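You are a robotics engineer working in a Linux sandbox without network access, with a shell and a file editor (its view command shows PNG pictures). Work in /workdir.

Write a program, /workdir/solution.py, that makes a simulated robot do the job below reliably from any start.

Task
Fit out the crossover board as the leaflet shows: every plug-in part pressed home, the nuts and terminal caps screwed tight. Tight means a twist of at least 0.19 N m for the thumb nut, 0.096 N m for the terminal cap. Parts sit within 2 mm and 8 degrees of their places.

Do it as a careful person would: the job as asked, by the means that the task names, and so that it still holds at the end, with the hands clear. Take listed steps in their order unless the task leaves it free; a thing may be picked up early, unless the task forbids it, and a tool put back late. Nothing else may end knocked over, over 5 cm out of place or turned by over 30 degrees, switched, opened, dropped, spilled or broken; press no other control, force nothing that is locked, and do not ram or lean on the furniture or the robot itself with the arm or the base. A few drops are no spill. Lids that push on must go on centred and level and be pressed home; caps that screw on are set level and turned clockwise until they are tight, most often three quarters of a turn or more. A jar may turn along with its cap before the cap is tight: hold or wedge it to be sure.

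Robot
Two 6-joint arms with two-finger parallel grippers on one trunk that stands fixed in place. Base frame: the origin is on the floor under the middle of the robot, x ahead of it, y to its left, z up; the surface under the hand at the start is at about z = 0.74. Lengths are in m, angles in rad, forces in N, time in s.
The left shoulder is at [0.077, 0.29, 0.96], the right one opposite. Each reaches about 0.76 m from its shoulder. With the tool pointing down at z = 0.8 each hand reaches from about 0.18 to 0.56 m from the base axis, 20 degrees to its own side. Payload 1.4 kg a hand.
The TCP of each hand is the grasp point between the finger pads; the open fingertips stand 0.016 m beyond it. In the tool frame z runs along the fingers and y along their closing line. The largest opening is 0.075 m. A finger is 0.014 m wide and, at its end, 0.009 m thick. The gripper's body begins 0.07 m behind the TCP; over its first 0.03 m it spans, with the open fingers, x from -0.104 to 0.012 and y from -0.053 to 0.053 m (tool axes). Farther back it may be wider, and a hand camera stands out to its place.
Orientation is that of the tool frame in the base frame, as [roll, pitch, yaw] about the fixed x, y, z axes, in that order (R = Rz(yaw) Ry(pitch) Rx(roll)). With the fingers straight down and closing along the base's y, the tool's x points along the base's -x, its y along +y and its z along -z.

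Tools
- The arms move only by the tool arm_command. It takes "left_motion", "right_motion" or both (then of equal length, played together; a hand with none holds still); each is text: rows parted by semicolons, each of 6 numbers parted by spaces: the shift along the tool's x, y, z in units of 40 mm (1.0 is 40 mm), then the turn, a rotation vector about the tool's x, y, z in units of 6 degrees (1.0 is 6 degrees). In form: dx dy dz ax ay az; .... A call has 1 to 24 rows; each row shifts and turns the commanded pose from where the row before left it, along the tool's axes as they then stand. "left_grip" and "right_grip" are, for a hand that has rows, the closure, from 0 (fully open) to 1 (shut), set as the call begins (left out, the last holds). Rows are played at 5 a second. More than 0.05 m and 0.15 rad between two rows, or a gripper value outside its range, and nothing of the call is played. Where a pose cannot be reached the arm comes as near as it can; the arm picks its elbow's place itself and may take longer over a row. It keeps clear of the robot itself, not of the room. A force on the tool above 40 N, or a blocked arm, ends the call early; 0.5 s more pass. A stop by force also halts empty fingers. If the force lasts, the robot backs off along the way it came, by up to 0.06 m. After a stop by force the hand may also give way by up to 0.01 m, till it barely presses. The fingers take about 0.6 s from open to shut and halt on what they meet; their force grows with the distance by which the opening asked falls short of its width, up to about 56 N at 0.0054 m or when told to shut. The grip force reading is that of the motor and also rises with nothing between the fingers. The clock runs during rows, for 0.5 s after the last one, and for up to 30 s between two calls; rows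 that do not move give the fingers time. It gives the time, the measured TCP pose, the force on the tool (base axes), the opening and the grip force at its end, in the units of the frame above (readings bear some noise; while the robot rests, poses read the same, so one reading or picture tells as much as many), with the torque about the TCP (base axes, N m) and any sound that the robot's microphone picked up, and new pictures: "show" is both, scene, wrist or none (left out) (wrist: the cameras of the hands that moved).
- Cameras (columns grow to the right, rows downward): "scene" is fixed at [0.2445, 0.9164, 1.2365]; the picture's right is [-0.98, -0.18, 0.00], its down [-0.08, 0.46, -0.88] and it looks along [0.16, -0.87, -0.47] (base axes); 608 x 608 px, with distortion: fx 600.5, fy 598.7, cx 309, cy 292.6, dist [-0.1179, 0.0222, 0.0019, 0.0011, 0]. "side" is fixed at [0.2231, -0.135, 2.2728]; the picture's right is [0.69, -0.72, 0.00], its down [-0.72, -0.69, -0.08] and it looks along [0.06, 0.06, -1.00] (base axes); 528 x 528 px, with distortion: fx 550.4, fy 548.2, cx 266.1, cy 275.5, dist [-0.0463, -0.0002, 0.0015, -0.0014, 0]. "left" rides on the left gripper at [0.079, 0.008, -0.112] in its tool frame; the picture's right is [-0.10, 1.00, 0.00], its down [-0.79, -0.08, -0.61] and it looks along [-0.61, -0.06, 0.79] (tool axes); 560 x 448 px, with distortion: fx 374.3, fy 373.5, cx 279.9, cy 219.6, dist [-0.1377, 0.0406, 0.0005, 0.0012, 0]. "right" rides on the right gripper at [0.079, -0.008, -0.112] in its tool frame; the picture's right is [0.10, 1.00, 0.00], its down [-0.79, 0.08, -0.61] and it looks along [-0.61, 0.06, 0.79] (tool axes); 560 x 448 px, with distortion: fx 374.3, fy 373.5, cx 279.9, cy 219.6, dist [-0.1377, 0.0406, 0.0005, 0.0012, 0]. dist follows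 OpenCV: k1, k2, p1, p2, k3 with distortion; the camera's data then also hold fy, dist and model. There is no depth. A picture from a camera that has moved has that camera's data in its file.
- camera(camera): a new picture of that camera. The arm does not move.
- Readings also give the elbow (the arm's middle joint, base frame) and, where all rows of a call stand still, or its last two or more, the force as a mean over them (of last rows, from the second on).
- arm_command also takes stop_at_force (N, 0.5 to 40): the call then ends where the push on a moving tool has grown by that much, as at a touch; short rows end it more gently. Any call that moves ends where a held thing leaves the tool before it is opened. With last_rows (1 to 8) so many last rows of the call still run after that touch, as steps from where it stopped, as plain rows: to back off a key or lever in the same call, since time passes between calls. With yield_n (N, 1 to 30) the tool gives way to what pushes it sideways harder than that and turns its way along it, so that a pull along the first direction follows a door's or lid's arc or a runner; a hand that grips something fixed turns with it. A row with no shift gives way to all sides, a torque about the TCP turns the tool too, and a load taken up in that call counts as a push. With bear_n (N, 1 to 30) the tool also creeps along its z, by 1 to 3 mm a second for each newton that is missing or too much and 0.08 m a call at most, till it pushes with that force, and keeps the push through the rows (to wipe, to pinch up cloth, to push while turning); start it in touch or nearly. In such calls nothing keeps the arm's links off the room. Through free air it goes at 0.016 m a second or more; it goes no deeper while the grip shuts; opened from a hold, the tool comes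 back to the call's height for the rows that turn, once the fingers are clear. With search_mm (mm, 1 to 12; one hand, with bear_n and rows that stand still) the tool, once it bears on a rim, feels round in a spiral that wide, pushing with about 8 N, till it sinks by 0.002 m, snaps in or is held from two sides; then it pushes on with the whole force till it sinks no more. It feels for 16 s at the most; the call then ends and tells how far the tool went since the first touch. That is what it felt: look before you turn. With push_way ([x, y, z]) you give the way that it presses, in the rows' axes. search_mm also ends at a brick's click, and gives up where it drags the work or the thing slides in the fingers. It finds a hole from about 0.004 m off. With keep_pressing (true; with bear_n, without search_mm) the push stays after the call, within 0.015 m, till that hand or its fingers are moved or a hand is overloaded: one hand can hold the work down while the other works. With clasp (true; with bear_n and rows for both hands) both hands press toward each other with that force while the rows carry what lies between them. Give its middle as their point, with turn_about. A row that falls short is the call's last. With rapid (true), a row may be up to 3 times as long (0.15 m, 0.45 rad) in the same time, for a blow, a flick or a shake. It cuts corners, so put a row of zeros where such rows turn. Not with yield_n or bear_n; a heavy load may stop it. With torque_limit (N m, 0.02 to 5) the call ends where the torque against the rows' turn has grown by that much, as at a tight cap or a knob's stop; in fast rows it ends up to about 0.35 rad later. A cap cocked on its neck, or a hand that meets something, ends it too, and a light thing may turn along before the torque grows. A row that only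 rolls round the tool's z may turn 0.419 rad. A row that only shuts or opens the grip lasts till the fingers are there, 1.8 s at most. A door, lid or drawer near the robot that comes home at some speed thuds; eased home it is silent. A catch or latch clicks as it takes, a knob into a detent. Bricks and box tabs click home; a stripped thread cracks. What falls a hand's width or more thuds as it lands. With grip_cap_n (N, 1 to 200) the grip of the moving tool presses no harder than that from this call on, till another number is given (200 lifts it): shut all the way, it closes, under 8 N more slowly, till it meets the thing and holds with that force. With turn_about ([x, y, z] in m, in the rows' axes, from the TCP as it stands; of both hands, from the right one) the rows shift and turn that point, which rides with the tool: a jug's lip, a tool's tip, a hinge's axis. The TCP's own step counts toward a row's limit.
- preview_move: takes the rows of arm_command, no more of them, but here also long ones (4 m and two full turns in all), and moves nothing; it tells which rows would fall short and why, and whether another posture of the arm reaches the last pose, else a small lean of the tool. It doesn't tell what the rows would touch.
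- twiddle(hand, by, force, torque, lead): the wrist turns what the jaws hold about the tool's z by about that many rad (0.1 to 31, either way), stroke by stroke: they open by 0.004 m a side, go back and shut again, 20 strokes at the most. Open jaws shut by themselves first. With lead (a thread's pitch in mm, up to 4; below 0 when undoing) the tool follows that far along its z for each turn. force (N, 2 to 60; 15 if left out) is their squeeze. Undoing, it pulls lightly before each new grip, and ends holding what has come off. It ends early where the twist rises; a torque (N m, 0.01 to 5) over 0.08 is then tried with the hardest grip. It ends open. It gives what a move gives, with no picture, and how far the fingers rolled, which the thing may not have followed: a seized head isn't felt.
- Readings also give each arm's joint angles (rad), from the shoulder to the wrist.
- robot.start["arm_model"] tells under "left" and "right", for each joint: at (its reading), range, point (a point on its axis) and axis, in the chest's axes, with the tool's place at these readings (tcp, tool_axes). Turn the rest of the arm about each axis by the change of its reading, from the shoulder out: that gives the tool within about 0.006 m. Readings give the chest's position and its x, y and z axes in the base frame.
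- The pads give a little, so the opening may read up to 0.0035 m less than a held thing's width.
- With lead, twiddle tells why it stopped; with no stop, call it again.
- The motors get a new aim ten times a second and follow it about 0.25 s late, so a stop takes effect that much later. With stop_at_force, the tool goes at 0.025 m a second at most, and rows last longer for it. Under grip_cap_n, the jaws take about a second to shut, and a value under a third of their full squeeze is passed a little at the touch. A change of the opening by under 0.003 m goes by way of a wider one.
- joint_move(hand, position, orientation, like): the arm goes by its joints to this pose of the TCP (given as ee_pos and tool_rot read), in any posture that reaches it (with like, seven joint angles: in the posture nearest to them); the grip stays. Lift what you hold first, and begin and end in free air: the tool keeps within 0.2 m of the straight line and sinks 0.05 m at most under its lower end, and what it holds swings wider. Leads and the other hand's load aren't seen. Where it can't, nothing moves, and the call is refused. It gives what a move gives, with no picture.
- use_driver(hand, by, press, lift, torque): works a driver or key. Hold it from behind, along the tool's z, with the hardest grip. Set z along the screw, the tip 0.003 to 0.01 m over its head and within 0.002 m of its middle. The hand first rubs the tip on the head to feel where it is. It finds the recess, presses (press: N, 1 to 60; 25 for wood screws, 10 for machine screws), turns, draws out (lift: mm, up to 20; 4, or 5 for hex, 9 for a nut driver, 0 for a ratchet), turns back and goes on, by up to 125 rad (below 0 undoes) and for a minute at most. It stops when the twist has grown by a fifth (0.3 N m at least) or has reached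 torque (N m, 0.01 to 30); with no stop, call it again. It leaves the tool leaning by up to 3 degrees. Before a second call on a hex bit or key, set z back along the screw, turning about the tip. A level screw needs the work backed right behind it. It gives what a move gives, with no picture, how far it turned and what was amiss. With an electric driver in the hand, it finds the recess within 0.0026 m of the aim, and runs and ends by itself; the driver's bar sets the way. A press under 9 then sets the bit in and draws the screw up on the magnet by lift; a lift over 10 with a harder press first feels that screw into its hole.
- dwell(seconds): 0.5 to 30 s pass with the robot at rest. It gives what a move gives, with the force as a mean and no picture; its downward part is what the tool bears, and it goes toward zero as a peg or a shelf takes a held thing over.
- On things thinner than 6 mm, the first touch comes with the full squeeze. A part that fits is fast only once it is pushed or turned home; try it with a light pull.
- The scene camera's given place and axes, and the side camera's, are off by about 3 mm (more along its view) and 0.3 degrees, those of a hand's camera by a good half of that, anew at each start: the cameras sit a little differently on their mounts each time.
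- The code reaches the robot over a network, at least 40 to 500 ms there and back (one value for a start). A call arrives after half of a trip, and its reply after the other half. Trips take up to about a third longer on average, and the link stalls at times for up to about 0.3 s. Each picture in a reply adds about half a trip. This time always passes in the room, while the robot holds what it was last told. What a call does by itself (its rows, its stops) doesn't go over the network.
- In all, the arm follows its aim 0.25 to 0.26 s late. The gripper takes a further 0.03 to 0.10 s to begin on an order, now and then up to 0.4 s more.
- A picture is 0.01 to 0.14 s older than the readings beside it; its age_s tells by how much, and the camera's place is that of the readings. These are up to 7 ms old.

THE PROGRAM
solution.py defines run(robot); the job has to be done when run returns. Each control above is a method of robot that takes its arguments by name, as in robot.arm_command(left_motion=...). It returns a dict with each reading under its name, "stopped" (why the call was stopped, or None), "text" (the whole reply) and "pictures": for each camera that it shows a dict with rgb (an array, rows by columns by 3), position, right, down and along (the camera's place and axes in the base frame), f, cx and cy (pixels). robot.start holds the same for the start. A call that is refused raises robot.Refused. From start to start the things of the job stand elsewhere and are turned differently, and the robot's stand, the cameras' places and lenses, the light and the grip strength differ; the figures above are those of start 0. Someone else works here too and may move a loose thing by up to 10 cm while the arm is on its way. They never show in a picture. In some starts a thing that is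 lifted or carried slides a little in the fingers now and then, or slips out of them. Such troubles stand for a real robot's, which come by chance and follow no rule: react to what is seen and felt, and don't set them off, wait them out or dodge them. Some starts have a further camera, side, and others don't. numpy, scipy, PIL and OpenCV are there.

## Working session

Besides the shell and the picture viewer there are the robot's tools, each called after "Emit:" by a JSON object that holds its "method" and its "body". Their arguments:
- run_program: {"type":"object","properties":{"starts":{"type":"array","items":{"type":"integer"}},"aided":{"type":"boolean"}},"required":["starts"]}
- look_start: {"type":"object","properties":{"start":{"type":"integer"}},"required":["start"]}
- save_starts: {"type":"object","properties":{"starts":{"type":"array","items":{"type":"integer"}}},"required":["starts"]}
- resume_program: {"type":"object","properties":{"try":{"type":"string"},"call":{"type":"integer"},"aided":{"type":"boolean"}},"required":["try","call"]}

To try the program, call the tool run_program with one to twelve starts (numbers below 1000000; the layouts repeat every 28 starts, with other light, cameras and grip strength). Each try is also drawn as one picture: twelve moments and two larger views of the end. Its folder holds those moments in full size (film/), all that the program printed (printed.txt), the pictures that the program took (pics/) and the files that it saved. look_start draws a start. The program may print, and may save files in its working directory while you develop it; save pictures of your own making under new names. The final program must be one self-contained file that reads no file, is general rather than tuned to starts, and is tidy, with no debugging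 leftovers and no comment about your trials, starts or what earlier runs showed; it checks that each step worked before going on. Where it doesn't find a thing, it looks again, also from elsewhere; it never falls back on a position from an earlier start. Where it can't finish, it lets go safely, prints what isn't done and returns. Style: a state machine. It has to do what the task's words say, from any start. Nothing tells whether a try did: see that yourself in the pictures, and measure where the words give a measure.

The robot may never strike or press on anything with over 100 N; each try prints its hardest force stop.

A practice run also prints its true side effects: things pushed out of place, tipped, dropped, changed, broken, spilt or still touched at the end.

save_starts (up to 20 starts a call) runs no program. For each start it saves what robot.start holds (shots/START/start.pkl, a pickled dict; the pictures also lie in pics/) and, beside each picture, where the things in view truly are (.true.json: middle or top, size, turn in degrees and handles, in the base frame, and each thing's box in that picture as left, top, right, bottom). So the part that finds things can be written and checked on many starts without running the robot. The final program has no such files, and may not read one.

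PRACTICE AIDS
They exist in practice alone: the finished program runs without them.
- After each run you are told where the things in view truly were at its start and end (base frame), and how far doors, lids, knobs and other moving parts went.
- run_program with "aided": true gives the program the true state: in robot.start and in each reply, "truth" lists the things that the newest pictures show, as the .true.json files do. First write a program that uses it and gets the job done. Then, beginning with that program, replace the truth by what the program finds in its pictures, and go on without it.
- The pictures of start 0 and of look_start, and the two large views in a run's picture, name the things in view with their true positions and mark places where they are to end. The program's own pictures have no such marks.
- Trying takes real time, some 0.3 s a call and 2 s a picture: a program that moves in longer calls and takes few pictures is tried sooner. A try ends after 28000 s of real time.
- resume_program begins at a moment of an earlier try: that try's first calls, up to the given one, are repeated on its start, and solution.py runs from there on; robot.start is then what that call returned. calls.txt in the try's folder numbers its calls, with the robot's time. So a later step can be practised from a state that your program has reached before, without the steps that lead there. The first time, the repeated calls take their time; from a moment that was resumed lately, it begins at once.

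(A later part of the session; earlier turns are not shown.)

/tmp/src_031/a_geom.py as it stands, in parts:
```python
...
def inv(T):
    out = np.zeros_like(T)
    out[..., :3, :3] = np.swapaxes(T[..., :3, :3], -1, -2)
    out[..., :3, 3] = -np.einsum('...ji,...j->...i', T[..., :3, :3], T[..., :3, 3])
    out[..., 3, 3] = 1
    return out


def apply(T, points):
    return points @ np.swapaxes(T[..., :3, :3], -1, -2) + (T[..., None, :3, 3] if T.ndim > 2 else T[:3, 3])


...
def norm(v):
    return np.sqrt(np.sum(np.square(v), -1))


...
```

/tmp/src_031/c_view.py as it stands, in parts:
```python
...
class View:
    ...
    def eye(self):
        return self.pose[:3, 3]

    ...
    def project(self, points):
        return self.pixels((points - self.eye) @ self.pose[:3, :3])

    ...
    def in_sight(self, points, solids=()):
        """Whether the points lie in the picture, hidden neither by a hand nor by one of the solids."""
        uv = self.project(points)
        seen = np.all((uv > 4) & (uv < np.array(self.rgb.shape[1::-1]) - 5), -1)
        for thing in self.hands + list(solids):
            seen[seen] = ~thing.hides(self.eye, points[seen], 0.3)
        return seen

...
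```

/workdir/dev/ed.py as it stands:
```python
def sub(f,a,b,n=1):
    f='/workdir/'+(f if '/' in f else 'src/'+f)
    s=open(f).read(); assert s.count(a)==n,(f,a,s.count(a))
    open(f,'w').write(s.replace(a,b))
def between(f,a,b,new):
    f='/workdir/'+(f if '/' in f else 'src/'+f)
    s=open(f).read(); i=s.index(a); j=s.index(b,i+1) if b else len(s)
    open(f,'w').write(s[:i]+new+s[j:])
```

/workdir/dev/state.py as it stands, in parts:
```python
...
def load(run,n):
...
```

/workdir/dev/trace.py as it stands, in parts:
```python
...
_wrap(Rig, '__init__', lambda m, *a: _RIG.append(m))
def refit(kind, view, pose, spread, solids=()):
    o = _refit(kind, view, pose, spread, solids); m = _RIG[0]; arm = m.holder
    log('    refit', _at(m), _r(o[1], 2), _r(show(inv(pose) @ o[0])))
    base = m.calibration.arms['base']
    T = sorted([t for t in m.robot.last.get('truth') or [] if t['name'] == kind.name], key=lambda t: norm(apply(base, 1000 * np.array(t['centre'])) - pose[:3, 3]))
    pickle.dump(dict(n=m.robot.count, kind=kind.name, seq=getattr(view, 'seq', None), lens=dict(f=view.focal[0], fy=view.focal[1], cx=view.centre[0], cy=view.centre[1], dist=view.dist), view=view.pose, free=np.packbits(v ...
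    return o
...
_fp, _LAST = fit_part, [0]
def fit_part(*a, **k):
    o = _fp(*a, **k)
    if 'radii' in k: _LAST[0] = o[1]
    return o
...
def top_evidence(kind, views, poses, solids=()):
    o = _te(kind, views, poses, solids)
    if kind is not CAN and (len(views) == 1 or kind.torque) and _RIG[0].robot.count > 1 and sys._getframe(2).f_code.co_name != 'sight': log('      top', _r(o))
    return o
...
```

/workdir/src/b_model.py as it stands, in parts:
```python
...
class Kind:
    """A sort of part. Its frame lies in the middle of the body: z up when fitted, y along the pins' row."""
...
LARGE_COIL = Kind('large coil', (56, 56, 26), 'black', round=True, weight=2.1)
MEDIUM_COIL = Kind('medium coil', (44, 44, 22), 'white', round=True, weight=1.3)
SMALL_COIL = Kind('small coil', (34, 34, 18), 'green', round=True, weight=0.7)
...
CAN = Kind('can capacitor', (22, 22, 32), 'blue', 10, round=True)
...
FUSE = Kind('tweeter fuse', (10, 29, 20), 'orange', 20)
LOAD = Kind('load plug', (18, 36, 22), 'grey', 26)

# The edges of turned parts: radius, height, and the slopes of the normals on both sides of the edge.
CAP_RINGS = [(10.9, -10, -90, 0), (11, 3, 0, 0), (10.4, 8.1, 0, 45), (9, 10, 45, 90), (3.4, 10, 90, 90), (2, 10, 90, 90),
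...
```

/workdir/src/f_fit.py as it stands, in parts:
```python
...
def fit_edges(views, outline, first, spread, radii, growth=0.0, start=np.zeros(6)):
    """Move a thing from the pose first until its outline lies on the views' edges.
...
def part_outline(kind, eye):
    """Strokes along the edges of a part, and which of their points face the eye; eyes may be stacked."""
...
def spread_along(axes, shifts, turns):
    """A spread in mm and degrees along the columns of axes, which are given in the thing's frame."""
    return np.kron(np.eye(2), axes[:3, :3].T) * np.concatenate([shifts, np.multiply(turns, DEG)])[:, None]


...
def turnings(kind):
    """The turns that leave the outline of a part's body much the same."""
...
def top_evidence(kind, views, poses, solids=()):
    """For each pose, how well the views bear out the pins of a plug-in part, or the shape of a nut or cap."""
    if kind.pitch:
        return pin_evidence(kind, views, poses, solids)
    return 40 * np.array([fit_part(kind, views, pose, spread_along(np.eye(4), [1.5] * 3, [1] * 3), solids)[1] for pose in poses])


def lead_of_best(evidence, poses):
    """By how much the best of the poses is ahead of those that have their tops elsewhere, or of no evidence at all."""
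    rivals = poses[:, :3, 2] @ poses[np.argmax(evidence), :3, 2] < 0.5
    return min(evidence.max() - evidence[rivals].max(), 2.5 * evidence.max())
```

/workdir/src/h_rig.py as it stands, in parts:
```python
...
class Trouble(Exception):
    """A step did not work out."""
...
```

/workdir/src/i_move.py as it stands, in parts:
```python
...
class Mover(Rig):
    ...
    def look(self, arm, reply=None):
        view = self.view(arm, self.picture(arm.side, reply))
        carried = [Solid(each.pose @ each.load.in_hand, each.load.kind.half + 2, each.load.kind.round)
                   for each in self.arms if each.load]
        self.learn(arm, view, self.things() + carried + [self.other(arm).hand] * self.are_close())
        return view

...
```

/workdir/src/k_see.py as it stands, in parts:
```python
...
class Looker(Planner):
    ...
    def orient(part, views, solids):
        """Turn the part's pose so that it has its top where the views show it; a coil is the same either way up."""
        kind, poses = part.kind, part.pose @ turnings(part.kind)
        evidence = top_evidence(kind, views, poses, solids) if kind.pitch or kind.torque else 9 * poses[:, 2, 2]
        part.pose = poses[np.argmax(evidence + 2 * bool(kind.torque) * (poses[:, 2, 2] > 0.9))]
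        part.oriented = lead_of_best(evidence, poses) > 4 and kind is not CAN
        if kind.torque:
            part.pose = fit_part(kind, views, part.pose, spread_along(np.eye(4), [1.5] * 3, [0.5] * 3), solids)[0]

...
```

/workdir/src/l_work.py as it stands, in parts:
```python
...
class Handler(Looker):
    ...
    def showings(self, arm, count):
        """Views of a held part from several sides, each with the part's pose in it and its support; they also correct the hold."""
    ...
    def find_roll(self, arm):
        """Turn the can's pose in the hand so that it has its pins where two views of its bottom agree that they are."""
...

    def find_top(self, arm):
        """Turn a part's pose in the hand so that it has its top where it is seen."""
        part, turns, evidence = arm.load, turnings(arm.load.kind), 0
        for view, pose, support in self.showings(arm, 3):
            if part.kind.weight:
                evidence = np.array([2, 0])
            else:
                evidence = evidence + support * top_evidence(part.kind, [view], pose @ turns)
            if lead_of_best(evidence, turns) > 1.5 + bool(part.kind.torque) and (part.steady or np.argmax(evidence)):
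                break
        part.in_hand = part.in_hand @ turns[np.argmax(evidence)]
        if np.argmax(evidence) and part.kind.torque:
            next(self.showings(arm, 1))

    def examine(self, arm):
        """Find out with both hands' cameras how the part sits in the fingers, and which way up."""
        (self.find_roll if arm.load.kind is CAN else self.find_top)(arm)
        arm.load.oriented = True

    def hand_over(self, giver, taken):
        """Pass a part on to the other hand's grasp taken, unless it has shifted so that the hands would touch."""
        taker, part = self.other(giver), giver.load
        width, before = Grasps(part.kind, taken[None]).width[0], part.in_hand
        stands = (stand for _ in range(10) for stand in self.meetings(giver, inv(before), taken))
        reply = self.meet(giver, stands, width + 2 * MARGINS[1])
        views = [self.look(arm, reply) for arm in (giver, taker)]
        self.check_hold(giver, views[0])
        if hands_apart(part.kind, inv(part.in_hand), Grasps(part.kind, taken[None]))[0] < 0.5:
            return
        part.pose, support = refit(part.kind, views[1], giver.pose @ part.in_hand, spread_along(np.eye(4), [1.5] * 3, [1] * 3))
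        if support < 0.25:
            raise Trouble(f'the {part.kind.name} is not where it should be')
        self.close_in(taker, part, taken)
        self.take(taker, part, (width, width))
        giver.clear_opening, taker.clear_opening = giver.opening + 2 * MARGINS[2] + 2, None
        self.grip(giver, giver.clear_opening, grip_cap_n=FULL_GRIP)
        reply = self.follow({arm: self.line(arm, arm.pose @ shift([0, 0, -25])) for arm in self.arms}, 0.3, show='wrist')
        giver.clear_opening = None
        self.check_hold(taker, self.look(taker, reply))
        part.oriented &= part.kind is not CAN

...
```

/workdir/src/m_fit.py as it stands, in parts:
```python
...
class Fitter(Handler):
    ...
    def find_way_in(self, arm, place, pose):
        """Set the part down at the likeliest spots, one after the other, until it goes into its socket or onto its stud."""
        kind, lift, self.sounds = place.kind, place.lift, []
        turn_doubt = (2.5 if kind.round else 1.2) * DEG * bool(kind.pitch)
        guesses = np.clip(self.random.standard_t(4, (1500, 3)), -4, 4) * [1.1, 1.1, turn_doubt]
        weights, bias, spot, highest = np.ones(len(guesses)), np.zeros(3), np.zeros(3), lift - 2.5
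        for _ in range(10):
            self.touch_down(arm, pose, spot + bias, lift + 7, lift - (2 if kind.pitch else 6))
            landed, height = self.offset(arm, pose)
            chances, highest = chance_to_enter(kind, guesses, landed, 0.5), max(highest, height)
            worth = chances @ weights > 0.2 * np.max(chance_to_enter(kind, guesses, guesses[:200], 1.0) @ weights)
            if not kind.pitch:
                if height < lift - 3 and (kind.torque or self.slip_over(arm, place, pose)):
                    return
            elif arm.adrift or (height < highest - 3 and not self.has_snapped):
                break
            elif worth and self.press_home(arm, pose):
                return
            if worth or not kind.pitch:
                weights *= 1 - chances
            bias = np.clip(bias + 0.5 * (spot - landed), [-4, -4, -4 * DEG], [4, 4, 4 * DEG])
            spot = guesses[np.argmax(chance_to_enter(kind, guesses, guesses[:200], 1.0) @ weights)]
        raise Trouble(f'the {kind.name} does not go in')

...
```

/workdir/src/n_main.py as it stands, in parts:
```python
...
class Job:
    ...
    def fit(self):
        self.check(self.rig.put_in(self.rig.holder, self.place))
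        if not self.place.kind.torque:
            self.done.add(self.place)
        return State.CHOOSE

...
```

```bash
cd /workdir && python - <<'E'
import sys;sys.path[:0]=['dev']
from ed import *
between('f_fit.py','def fit_part(','def refit(','''def outline_in_sight(kind, view, pose, solids):
    strokes, seen = part_outline(kind, apply(inv(pose), view.eye))
    points = apply(pose, strokes)
    uv = view.project(points)
    seen = seen & (norm(uv[:, 0] - uv[:, -1]) > 3)[:, None]
    seen[seen] = view.in_sight(points[seen], solids)
    return strokes, seen


def fit_part(kind, views, first, spread, solids=(), radii=(5, 3, 2), start=np.zeros(6)):
    return fit_edges(views, lambda view, pose: outline_in_sight(kind, view, pose, solids), first, spread, radii, 0.025, start)


''')
sub('f_fit.py','''    return 40 * np.array([fit_part(kind, views, pose, spread_along(np.eye(4), [1.5] * 3, [1] * 3), solids)[1] for pose in poses])
''','''    fits = [fit_part(kind, views, pose, spread_along(np.eye(4), [1.5] * 3, [1] * 3), solids) for pose in poses]
    counts = [sum(np.sum(outline_in_sight(kind, view, fit[0], solids)[1].sum(1) >= 3) for view in views) for fit in fits]
    return np.maximum([fit[1] - 0.53 for fit in fits], 0) * counts
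''')
sub('k_see.py','''        evidence = top_evidence(kind, views, poses, solids) if kind.pitch or kind.torque else 9 * poses[:, 2, 2]
        part.pose = poses[np.argmax(evidence + 2 * bool(kind.torque) * (poses[:, 2, 2] > 0.9))]
        part.oriented = lead_of_best(evidence, poses) > 4 and kind is not CAN
''','''        evidence = poses[:, 2, 2] if kind in COILS else top_evidence(kind, views, poses, solids)
        part.pose = poses[np.argmax(evidence + 1.5 * bool(kind.torque) * (poses[:, 2, 2] > 0.9))]
        part.oriented = kind in COILS or (kind is not CAN and lead_of_best(evidence, poses) > 4)
''')
sub('b_model.py','''LOAD = Kind('load plug', (18, 36, 22), 'grey', 26)
''','''LOAD = Kind('load plug', (18, 36, 22), 'grey', 26)
COILS = (LARGE_COIL, MEDIUM_COIL, SMALL_COIL)
''')
between('l_work.py','    def find_top(','    def hand_over(','''    def find_top(self, arm):
        """Turn a part's pose in the hand so that it has its top where it is seen."""
        part, kind, turns, evidence = arm.load, arm.load.kind, turnings(arm.load.kind), 0
        for view, pose, support in self.showings(arm, 3):
            evidence = evidence + support * top_evidence(kind, [view], pose @ turns)
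            if kind.torque:
                evidence += 0.4 * top_evidence(kind, [self.look(arm)], arm.pose @ part.in_hand @ turns)
            if lead_of_best(evidence, turns) > 1.5 + bool(kind.torque) and (part.steady or np.argmax(evidence)):
                break
        part.steady &= evidence.max() > -1 - part.moves
        evidence[0] += 1.5 * part.oriented
        part.in_hand = part.in_hand @ turns[np.argmax(evidence)]
        if np.argmax(evidence) and kind.torque:
            next(self.showings(arm, 1))

    def examine(self, arm):
        """Find out with both hands' cameras how the part sits in the fingers, and which way up."""
        part = arm.load
        if part.kind is CAN:
            self.find_roll(arm)
        elif part.kind.pitch or not part.oriented:
            self.find_top(arm)
        else:
            for _ in self.showings(arm, 3):
                if part.steady:
                    break
        part.oriented = True

''')
sub('m_fit.py','''        raise Trouble(f'the {kind.name} does not go in')''','''        arm.load.oriented = kind in COILS
        raise Trouble(f'the {kind.name} does not go in')''')
E
grep -n "weight" src/*.py | grep -v weights | head -20; python dev/build.py dev/harness.py dev/trace.py; cat src/j_grasp.py
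```

```text
src/a_geom.py:129:def weight_torques(q):
src/a_geom.py:130:    """Rough torques (N m) of the arm's own weight."""
src/b_model.py:25:    weight: float = 0.0
src/b_model.py:41:LARGE_COIL = Kind('large coil', (56, 56, 26), 'black', round=True, weight=2.1)
src/b_model.py:42:MEDIUM_COIL = Kind('medium coil', (44, 44, 22), 'white', round=True, weight=1.3)
src/b_model.py:43:SMALL_COIL = Kind('small coil', (34, 34, 18), 'green', round=True, weight=0.7)
src/c_view.py:193:            weight = 1 / (1 + (error[0] / width) ** 2) ** 2 / 0.4 ** 2
src/c_view.py:194:            information = J.T @ (J * weight[:, None])
src/c_view.py:195:            state = state - np.linalg.solve(information + prior, J.T @ (weight * error[0]) + prior @ state)
src/c_view.py:257:    for y, z, half_y, half_z, weight in LEAFLET_PANELS:
src/d_calib.py:24:    their sag under the arm's weight, their backlash, and the seat of its camera. The robot has been trued up in
src/d_calib.py:56:        return joints + arm['zero'] + arm['sag'] * weight_torques(joints) + arm['lash'] * sense
src/d_calib.py:69:        return true - arm['sag'] * weight_torques(true - arm['sag'] * weight_torques(true))
src/f_fit.py:49:            weight = trust / (1 + (error[0] / width) ** 2) ** 2 / 0.6 ** 2
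src/f_fit.py:50:            matrix = J.T @ (J * weight[:, None]) + np.eye(7)
src/f_fit.py:51:            change = -np.linalg.solve(matrix, J.T @ (weight * error[0]) + state)
src/f_fit.py:150:        weight = seen.mean(1) * np.clip(norm(uv[:, 0] - uv[:, -1]) / 6, 0, 1)
src/f_fit.py:151:        total += (weight * np.clip(ridge / 0.04 - 1, -1, 2)).reshape(-1, 2).sum(1)
src/f_fit.py:196:        weight = (facing[:, :, [1, 4]] & view.sees(uv)) * np.minimum(norm(along) / scale, 6)[..., None]
src/f_fit.py:199:                weight[weight > 0] *= ~solid.hides(view.eye, points[weight > 0], -2.5)
3050 lines
from i_move import *
import heapq
from functools import partial


# ------------------------------------------------------------------- grasps
# A grasp is the tool's pose in the part's frame.

APPROACH = 42.0
MARGINS = (7.0, 4.5, 3.0)
PASSING_COST, RELAY_COST = 4.0, 5.5
PICK_TILTS = np.array([-40, -30, -20, -11, -5, 0, 5, 11, 20, 30, 40])


class Grasps:
    """A set of grasps of one kind of part, each with the width held and a cost."""

    def __init__(self, kind, poses, cost=None):
        self.kind, self.poses = kind, poses
        x, y, z = np.abs(poses[:, :3, 1]).T
        across = kind.size[0] * np.hypot(x, y) if kind.round else kind.size[0] * x + kind.size[1] * y
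        self.width = across + z * (kind.size[2] + PIN_LENGTH * bool(kind.pitch))
        self.cost = np.zeros(len(poses)) if cost is None else cost

    def __len__(self):
        return len(self.poses)

    def __getitem__(self, which):
        return Grasps(self.kind, self.poses[which], self.cost[which])

    def plus(self, cost):
        """The grasps that stay possible when a further cost is added, the cheapest first."""
        total = self.cost + cost
        return Grasps(self.kind, self.poses, total)[np.argsort(total)[:np.isfinite(total).sum()]]

    def firmness(self):
        """The area (mm2) of the part's flank that lies well inside the pads."""
        half = self.kind.half
        low, high = self.kind.flank
        up, across = np.linspace(low + 0.5, high - 0.5, 12), np.linspace(-0.9, 0.9, 1 if self.kind.round else 8)
        breadth = np.full(len(self), 5.0) if self.kind.round else half[:2].sum() - self.width / 2
        sideways = np.cross(self.poses[:, :3, 1], EZ) * (breadth * (not self.kind.round))[:, None]
        points = (up[:, None, None] * EZ + across[:, None] * sideways[:, None, None]).reshape(len(self), -1, 3)
        x, _, z = np.moveaxis(apply(inv(self.poses), points), -1, 0)
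        depth = np.min([7 - np.abs(x), FINGER_TIP - z, z + 8], 0)
        return np.clip(depth / 3, 0, 1).mean(1) * 2 * (high - low) * breadth

    def tip_heights(self):
        """How far the fingers stay above the part's bottom."""
        return apply(self.poses, FINGER_POINTS)[..., 2].min(1) + self.kind.half[2]

    def varied(self, count):
        """The cheapest few for each direction of the tool and each height of the fingertips on a plug-in part."""
        heights = np.round((self.poses[:, 2, 3] + FINGER_TIP * self.poses[:, 2, 2]) / 3) * bool(self.kind.pitch)
        return self.first_of(np.c_[np.round(self.poses[:, :3, 1:3].reshape(-1, 6), 2), heights], count)

    def first_of(self, keys, count=1):
        """The cheapest few for each row of keys, the cheapest first."""
        group = np.unique(keys + 0.0, axis=0, return_inverse=True)[1].ravel()
        order = np.lexsort((self.cost, group))
        return self[order[np.arange(len(order)) - np.searchsorted(group[order], group[order]) < count]].plus(0)


def grasp_family(kind, closings, approach, tilts, offsets, depth_step):
    """Grasps that close along the given axes and come from near the given direction, all in the part's frame."""
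    reach = norm(kind.half)
    places = shift([[x, 0, z] for x in offsets for z in np.arange(-reach - 12, reach - 8, depth_step)])
    turns = np.array([frame(np.cross(closing, approach), approach - closing * (closing @ approach), np.zeros(3))
                      for closing in closings])
    grasps = Grasps(kind, ((turns[:, None] @ turn(1, np.array(tilts) * DEG))[:, :, None] @ places).reshape(-1, 4, 4))
    firmness = grasps.firmness()
    return grasps.plus(np.where(firmness > 24, (150 if kind is CAN else 60) / (firmness + 1), np.inf))


def closing_axes(kind, count):
    angles = np.arange(count if kind.round else 4) * 2 * np.pi / (count if kind.round else 4)
    return np.stack([np.cos(angles), np.sin(angles), 0 * angles], -1)


def from_above(grasps):
    """Those grasps that leave the foot of an upright part free, and bear on its middle."""
    heights, middle = grasps.tip_heights(), apply(grasps.poses, np.array([[0, 0, 8.0]]))[:, 0, :2]
    return grasps.plus(np.where(heights > 2.4, ramp(heights, 4.5, 2) + 0.01 * norm(middle) ** 2, np.inf))


@lru_cache(None)
def head_grasps(kind):
    """Grasps with which a part may be fitted; for a part without pins, all close along its y."""
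    closings, offsets = (closing_axes(kind, 36), (-4, 0, 4)) if kind.pitch else ([EY], (0,))
    return from_above(grasp_family(kind, closings, -EZ, (-35, -25, -12, 0, 12, 25, 35), offsets, 1.0)).varied(1)


@lru_cache(None)
def passing_grasps(kind):
    """Grasps from the sides and from below, for a hand that holds a part only until the other takes it back."""
    families = [grasp_family(kind, closing_axes(kind, 8), -EZ, tilts, offsets, 1.5)
                for tilts, offsets in (((90, 270), np.array([1.5, 4.5]) - kind.half[2]), ((180,), (0,)))]
    poses, cost = (np.concatenate([getattr(family, name) for family in families]) for name in ('poses', 'cost'))
    return Grasps(kind, poses, cost).plus(0.02 * np.sum(poses[:, :3, 2] * poses[:, :3, 3], -1) + 0.5).varied(1)


def square_grasps(part):
    """Grasps from above that close squarely on the flanks of a loose part."""
    kind, down = part.kind, -part.pose[2, :3]
    if kind.round and abs(down[2]) < 0.8:
        closings = np.outer([1, -1], unit(np.cross(down, EZ)))
    else:
        closings = [axis for axis in closing_axes(kind, 24) if abs(axis @ down) < 0.75]
    grasps = grasp_family(kind, closings, down, PICK_TILTS, range(-12, 13, 3) if len(closings) < 5 else (0,), 1.0)
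    return from_above(grasps) if part.upright and not kind.pitch else grasps


def makeshift_grasps(part, lean=0.0):
    """Grasps from above that close in any direction, lean off the level; good enough to move a part to a better place."""
    kind = part.kind
    turns = downward(part.pose[:3, 3], np.arange(0, 360, 10)[:, None] * DEG, PICK_TILTS * DEG).reshape(-1, 4, 4)
    turns = inv(part.pose) @ turns @ turn(0, lean)
    turns = turns @ shift(np.outer(turns[:, 2, 1], [0, -PIN_LENGTH / 2 * bool(kind.pitch), 0]))
    poses = (turns[:, None] @ shift([[x, 0, z] for x in (-6, -3, 0, 3, 6) for z in np.arange(-22, -5, 1.5)])).reshape(-1, 4, 4)
    line = np.linspace(-0.8, 0.8, 4)
    x, y, z = np.moveaxis(apply(inv(poses), np.stack(np.meshgrid(line, line, line), -1).reshape(-1, 3) * kind.half), -1, 0)
    between = np.clip(np.minimum(8.5 - np.abs(x), FINGER_TIP - z) / 3, 0, 1)
    held = 2 * np.prod(kind.size) ** (2 / 3) * np.minimum(*[(between * (side * (y - y.mean(1, keepdims=True)) > 0)).mean(1) for side in (1, -1)])
    along = np.abs(poses[:, :3, 1])
    square = np.maximum(np.hypot(along[:, 0], along[:, 1]), along[:, 2]) if kind.round else along.max(1)
    return Grasps(kind, poses).plus(np.where(held > 50, 200 / (held + 1) + 7 * (1 - square) + 0.7 * along[:, 2], np.inf))


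def open_balls(openings):
    """The hand as balls, for each of the openings."""
    return hand_balls(0) + np.multiply.outer(np.minimum(openings, OPEN), hand_balls(1) - hand_balls(0))


def hands_apart(kind, grasp, others):
    """How far two hands keep from each other when the part goes from the grasp to each of the others."""
    width = Grasps(kind, grasp[None]).width[0]
    relative = inv(grasp) @ others.poses
    room = np.full(len(others), -1.0)
    for taken in np.unique(others.width.round()):
        which = np.flatnonzero(others.width.round() == taken)
        gap = np.full(len(which), np.inf)
        for giver, taker, back in ((width, taken + 2 * MARGINS[1], 0), (width + 2 * MARGINS[2], taken, 0),
                                   (width, taken + 2 * MARGINS[1], 15), (width + 2 * MARGINS[2], taken, -15)):
            live = gap > 1
            poses = shift([0, 0, -min(back, 0)]) @ relative[which[live]] @ shift([0, 0, -max(back, 0)])
            gap[live] = np.minimum(gap[live], hands_gap(poses, giver, taker))
        room[which] = gap
    return room


def takers(kind, grasp, choices):
    """Those of the choices with which the other hand can take a part over from the grasp."""
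    choices = choices[choices.poses[:, :3, 2] @ grasp[:3, 2] < 0.45]
    room = hands_apart(kind, grasp, choices)
    choices = choices.plus(np.where(room > 1.5, 4 / np.maximum(room, 1) + 2 * ramp(room, 3, 1.5), np.inf))
    return choices.first_of(np.round(choices.poses[:, :3, 1:3].reshape(-1, 6), 2))


class Planner(Mover):
    """Chooses how to take a part, and how to pass it between the hands until one can fit it."""

    def posture_cost(self, arm, tools, lift):
        """What speaks against each tool pose; infinite if it is out of reach, also when lifted or drawn back."""
        joints = self.calibration.joints(arm.side, np.stack([tools, shift([0, 0, lift]) @ tools, tools @ shift([0, 0, -APPROACH])]))
        leeway, elbow = arm.leeway(joints).min(0), np.minimum(joints, arm.posture(joints))[..., 2].min(0)
        fine = (leeway > 0.04) & (tools[:, 2, 2] < -0.6)
        fine[fine] = arm.can_take(joints[0, fine], 0.04)
        cost = 0.08 / np.maximum(leeway, 0.01) + 10 * ramp(elbow, 0.9, 0.4) ** 2
        return np.where(fine, cost + 5 * (1 + tools[:, 2, 2]), np.inf)

    def room_cost(self, arm, tools, openings, skip=None, backs=(0, 8, 20, APPROACH)):
        """What speaks against the room that the hand has on its way in; only the fingertips may go down to the table."""
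        obstacles, room = self.obstacles(skip), np.full(len(tools), 8.0)
        balls = open_balls(openings)
        padded = balls + np.clip(0.08 * (6 - balls[..., 2:3]), 0, 6) * [0, 0, 0, 1]
        for back in backs:
            live = np.flatnonzero(room > 1)
            poses = tools[live] @ shift([0, 0, -back])
            there = place_balls(poses, padded[live])
            room[live] = np.min([room[live], gaps(there, obstacles[2:], 8.0), 5 * gaps(there, obstacles[:1], 2.0),
                                 self.beam_room(arm, poses, balls[live])], 0)
        live = np.flatnonzero(room > 1)
        room[live] *= gaps(arm.links(self.calibration.joints(arm.side, tools[live]))[:, 1:], obstacles) > 8
        return np.where(room > 1, 1.5 / np.maximum(room, 1), np.inf)

    def beam_room(self, arm, tools, balls):
        """How far the hand keeps from the robot's own beam, both truly and by the readings that its controller goes by."""
        true, room = inv(self.calibration.arms['base']) @ tools, np.full(len(tools), np.inf)
        near = true[:, 0, 3] < 320
        read = ARM_BASE[arm.side] @ forward(self.calibration.joints(arm.side, tools[near]))
        room[near] = np.minimum(*[gaps(place_balls(poses, balls[near]), [BEAM], 8.0) for poses in (true[near], read)])
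        return room

    def stand_cost(self, arm, tools, openings, lift, skip=None):
        cost = self.posture_cost(arm, tools, lift)
        live = np.isfinite(cost)
        cost[live] += self.room_cost(arm, tools[live], np.broadcast_to(openings, cost.shape)[live], skip)
        return cost

    def can_press(self, arm, tools, openings):
        """Whether the motors can aim as far beyond each tool pose as it takes to press a part home."""
        joints = self.calibration.joints(arm.side, shift([0, 0, PIN_LENGTH / 2]) @ tools)
        aims = joints + arm.strain(joints, FINGER_TIP * EZ, [0, 0, -20])
        return (joint_room(aims) > 0) & (self.beam_room(arm, arm.tool(aims), open_balls(openings)) > 0)

    def margins(self, arm, part, grasps):
        """How much wider than the part the fingers may be on each side (zero if not at all), and the cost of that."""
        margin, cost = np.zeros(len(grasps)), np.full(len(grasps), np.inf)
        for each in MARGINS:
            todo = np.flatnonzero(margin == 0)
            cost[todo] = self.room_cost(arm, part.pose @ grasps.poses[todo], grasps.width[todo] + 2 * each, part) + 3 / each
            margin[todo[np.isfinite(cost[todo])]] = each
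        return margin, cost

    def pick_grasps(self, arm, part, grasps):
        """Those of the grasps with which the arm can take a loose part up."""
        tips = apply(part.pose @ grasps.poses, np.array([[-7, 0, FINGER_TIP], [7, 0, FINGER_TIP]]))
        grasps = grasps[tips[..., 2].min(1) > TABLE + 0.5]
        grasps = grasps.plus(self.posture_cost(arm, part.pose @ grasps.poses, 30))
        grasps = grasps[np.isfinite(self.room_cost(arm, part.pose @ grasps.poses, grasps.width + 2 * MARGINS[2], part, (0,)))]
        grasps = grasps.varied(3)[:600]
        return grasps.plus(self.margins(arm, part, grasps)[1] + self.random.uniform(0, 1.5 * part.failures, len(grasps)))

    def fitting(self, arm, place, grasps):
        """For each grasp: the cost of fitting a part with it, the part's pose for that, and how far it can be screwed."""
        kind = place.kind
        turns = np.arange(0, 360, 180 if kind.pitch else 7.5) * DEG
        poses = place.pose @ turn(2, turns)
        tools = (poses @ grasps.poses[:, None]).reshape(-1, 4, 4)
        openings = np.repeat(grasps.width, len(turns)) + 2 * MARGINS[0 if kind.torque else 2]
        cost = self.stand_cost(arm, tools, openings, place.lift + 15)
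        if kind.pitch:
            live = np.flatnonzero(np.isfinite(cost))
            cost[live[~self.can_press(arm, tools[live], openings[live])]] = np.inf
        cost = cost.reshape(len(grasps), len(turns))
        spans = np.zeros(cost.shape)
        if kind.torque:
            worst = np.maximum.accumulate([np.roll(cost, steps, 1) for steps in range(28)])
            strokes = worst[6:] + 10 / turns[6:28, None, None]
            cost, spans = strokes.min(0), turns[6 + strokes.argmin(0)]
        best = np.arange(len(grasps)), cost.argmin(1)
        return cost[best], poses[best[1]], spans[best]

    def fitting_grasps(self, arm, place):
        grasps = head_grasps(place.kind)
        grasps = grasps.plus(self.fitting(arm, place, grasps)[0])[:700]
        if place.kind.pitch:
            return grasps
        poses = turn(2, np.arange(0, 360, 30) * DEG) @ grasps.poses[:, None]
        return Grasps(place.kind, poses.reshape(-1, 4, 4), np.repeat(grasps.cost, 12))

    def direct_grasps(self, arm, place, grasps):
        """Those of the grasps with which the arm can go on to fit the part itself."""
        grasps = grasps[grasps.poses[:, 2, 2] < -0.6]
        if not place.kind.pitch:
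            grasps = grasps.first_of(np.round(grasps.poses[:, 2], 1))
        grasps = grasps[:80]
        return grasps.plus(self.fitting(arm, place, grasps)[0])

    def meetings(self, giver, grasp, taken, back=APPROACH):
        """Joint angles at which the giver offers a part in mid-air, and at which the other hand waits, back mm short of
        its pose taken; that may be a stack of poses to choose from."""
        taker = self.other(giver)
        middle = self.calibration.arms['base'][1, 3]
        spots = self.random.uniform([-70, middle - 130, 75], [70, middle + 130, 230], (6000, 3))
        parts = twist(np.c_[spots, Rotation.random(6000, self.random).as_rotvec()])
        tools = np.stack([parts @ grasp, parts @ taken])
        tools = tools[:, np.all(tools[..., 2, 2] < 0.35, 0)]
        cost, stands = 0.002 * tools[0, :, 2, 3], []
        for arm, poses in zip((giver, taker), tools):
            joints = self.calibration.joints(arm.side, np.stack([poses, poses @ shift([0, 0, -back])]))
            room = arm.leeway(joints).min(0)
            cost += np.where(room > 0.08, 0.08 / np.maximum(room, 0.08) + 0.15 * norm(joints[0] - arm.joints), np.inf)
            stands.append(joints)
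        order = np.argsort(cost)[:min(np.isfinite(cost).sum(), 48)]
        for best in np.split(order, [6, 18]):
            (give, leave), (take, wait) = stands[0][:, best], stands[1][:, best]
            fine = giver.can_take(give) & taker.can_take(take) & (ball_gaps(giver.links(give), taker.links(take)) > 20)
            for arm, joints in ((giver, give), (giver, leave), (taker, take), (taker, wait)):
                fine &= self.room(arm, joints) > 20
            fine &= hand_gaps(giver.links(give), taker.tool(take), 40) > 15
            fine &= hand_gaps(taker.links(take), giver.tool(give), 40) > 15
            yield from zip(give[fine], wait[fine])

    def plan_way(self, place, starts, most=3):
        """The cheapest chain of (arm, grasp) from one of the arms' start grasps to a grasp that fits the part, with
        most handovers at most, and its cost."""
        kind, queue = place.kind, []
        finals = {arm: self.fitting_grasps(arm, place) for arm in self.arms} if most else {}
        least = {arm: grasps.cost.min(initial=np.inf) for arm, grasps in finals.items()}

        def add(cost, way, arm, grasps, done):
            ahead = 0 if done else 2.5 + min(PASSING_COST + least[self.other(arm)], 2 * PASSING_COST + 2.5 + least[arm])
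            for grasp, more in zip(grasps.poses, grasps.cost):
                if np.isfinite(ahead):
                    heapq.heappush(queue, (cost + more + ahead, self.random.random(), cost + more, way + [(arm, grasp)], done))

        for arm, grasps in starts.items():
            add(0, [], arm, self.direct_grasps(arm, place, grasps)[:1], True)
            if most:
                add(0, [], arm, grasps.varied(1)[:60], False)
        for _ in range(150):
            if not queue:
                break
            *_, cost, way, done = heapq.heappop(queue)
            arm, grasp = way[-1]
            if done and all(next(self.meetings(a, g, h), None) for (a, g), (_, h) in zip(way, way[1:])):
                return way, cost
            if not done:
                taker = self.other(arm)
                add(cost + PASSING_COST, way, taker, takers(kind, grasp, finals[taker])[:3], True)
                if len(way) < most:
                    add(cost + PASSING_COST, way, taker, takers(kind, grasp, passing_grasps(kind))[:4], False)
        return None, np.inf

    def best_way(self, part, place):
        """The chain of (arm, grasp) that takes a loose part to its place, and its cost; none if it had better be moved first."""
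        starts = {arm: self.pick_grasps(arm, part, square_grasps(part)) for arm in self.arms}
        if part.kind.pitch or not part.upright:
            return self.plan_way(place, starts)
        way, cost = self.plan_way(place, starts, 0)
        pick, fit = (min(grasps.cost.min(initial=np.inf) for grasps in sets)
                     for sets in (starts.values(), (self.fitting_grasps(arm, place) for arm in self.arms)))
        return (way, cost) if cost < pick + fit + RELAY_COST * (1 + part.moves) else (None, np.inf)

    def best_shift(self, part):
        """An arm and a grasp with which a loose part can at least be moved, or None."""
        families = [square_grasps] + [partial(makeshift_grasps, lean=lean * DEG) for lean in (0, 12, -12, 20, -20)]
        options = []
        for family in families:
            for arm in self.arms:
                grasps = self.pick_grasps(arm, part, family(part))
                options += [(cost, arm, grasp) for cost, grasp in zip(grasps.cost[:1], grasps.poses)]
            if options and min(cost for cost, *_ in options) < 4.8:
                break
        return min(options, key=lambda option: option[0])[1:] if options else None

    def free_places(self, arm, part, goal):
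        """Poses in which the arm can let its part go on the open table, those with room and near the goal first."""
        kind, grasp = part.kind, inv(part.in_hand)
        spots = np.stack(np.meshgrid(np.arange(TABLE_FRONT + 20, 230, 12), np.arange(-500, 540, 12), TABLE + 8), -1).reshape(-1, 3)
        radius = kind.half[0] if kind.round and not kind.pitch else norm(kind.half[1:]) + 4
        room = gaps(np.c_[spots, np.full(len(spots), radius)][:, None], self.obstacles()[2:], 35)
        room = np.minimum(room, 3 * (spots[:, 0] - TABLE_FRONT - radius) + 10)
        stretch = np.maximum(norm((spots - arm.foot[:3, 3])[:, :2]) - 480, 0)
        cost = np.where(room > 5, 30 / np.maximum(room, 5) + 0.015 * norm((spots - goal)[:, :2]) + 0.03 * stretch, np.inf)
        sides = [(np.eye(4), 6 * bool(kind.pitch)), (turn(0, np.pi), 5)]
        sides += [(turn(1, np.pi / 2) @ turn(2, roll), 4 * (not kind.pitch) + 3 * (abs(np.sin(roll)) > 0.5 and not kind.round))
                  for roll in np.arange(0, 360, 15 if kind.round else 90) * DEG]
        fingers, options = place_balls(grasp, hand_balls(arm.opening + 2 * MARGINS[2]))[:2 * len(FINGER_POINTS), :3], []
        for side, extra in sides:
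            bottom, tips = (apply(side, points)[:, 2].min() for points in (part_balls(kind)[:, :3], fingers))
            drop = max(bottom - tips + 1.5, 0)
            if (side @ grasp)[2, 2] < -0.6 and drop < 15:
                options += [(shift([0, 0, drop - bottom - 8]) @ turn(2, yaw) @ side, extra + drop / 2) for yaw in np.arange(0, 360, 15) * DEG]
        for _ in range(80 * bool(options)):
            spot = spots[np.argmin(cost)]
            if not np.isfinite(cost.min()):
                return
            cost[norm(spots - spot) < 20] = np.inf
            poses = shift(spot) @ np.array([pose for pose, _ in options])
            against = self.stand_cost(arm, shift([0, 0, 2]) @ poses @ grasp, arm.opening + 2 * MARGINS[2], 30)
            against += [extra for _, extra in options]
            if against.min() < np.inf:
                cost[norm(spots - spot) < 35] = np.inf
                yield poses[np.argmin(against)]
```

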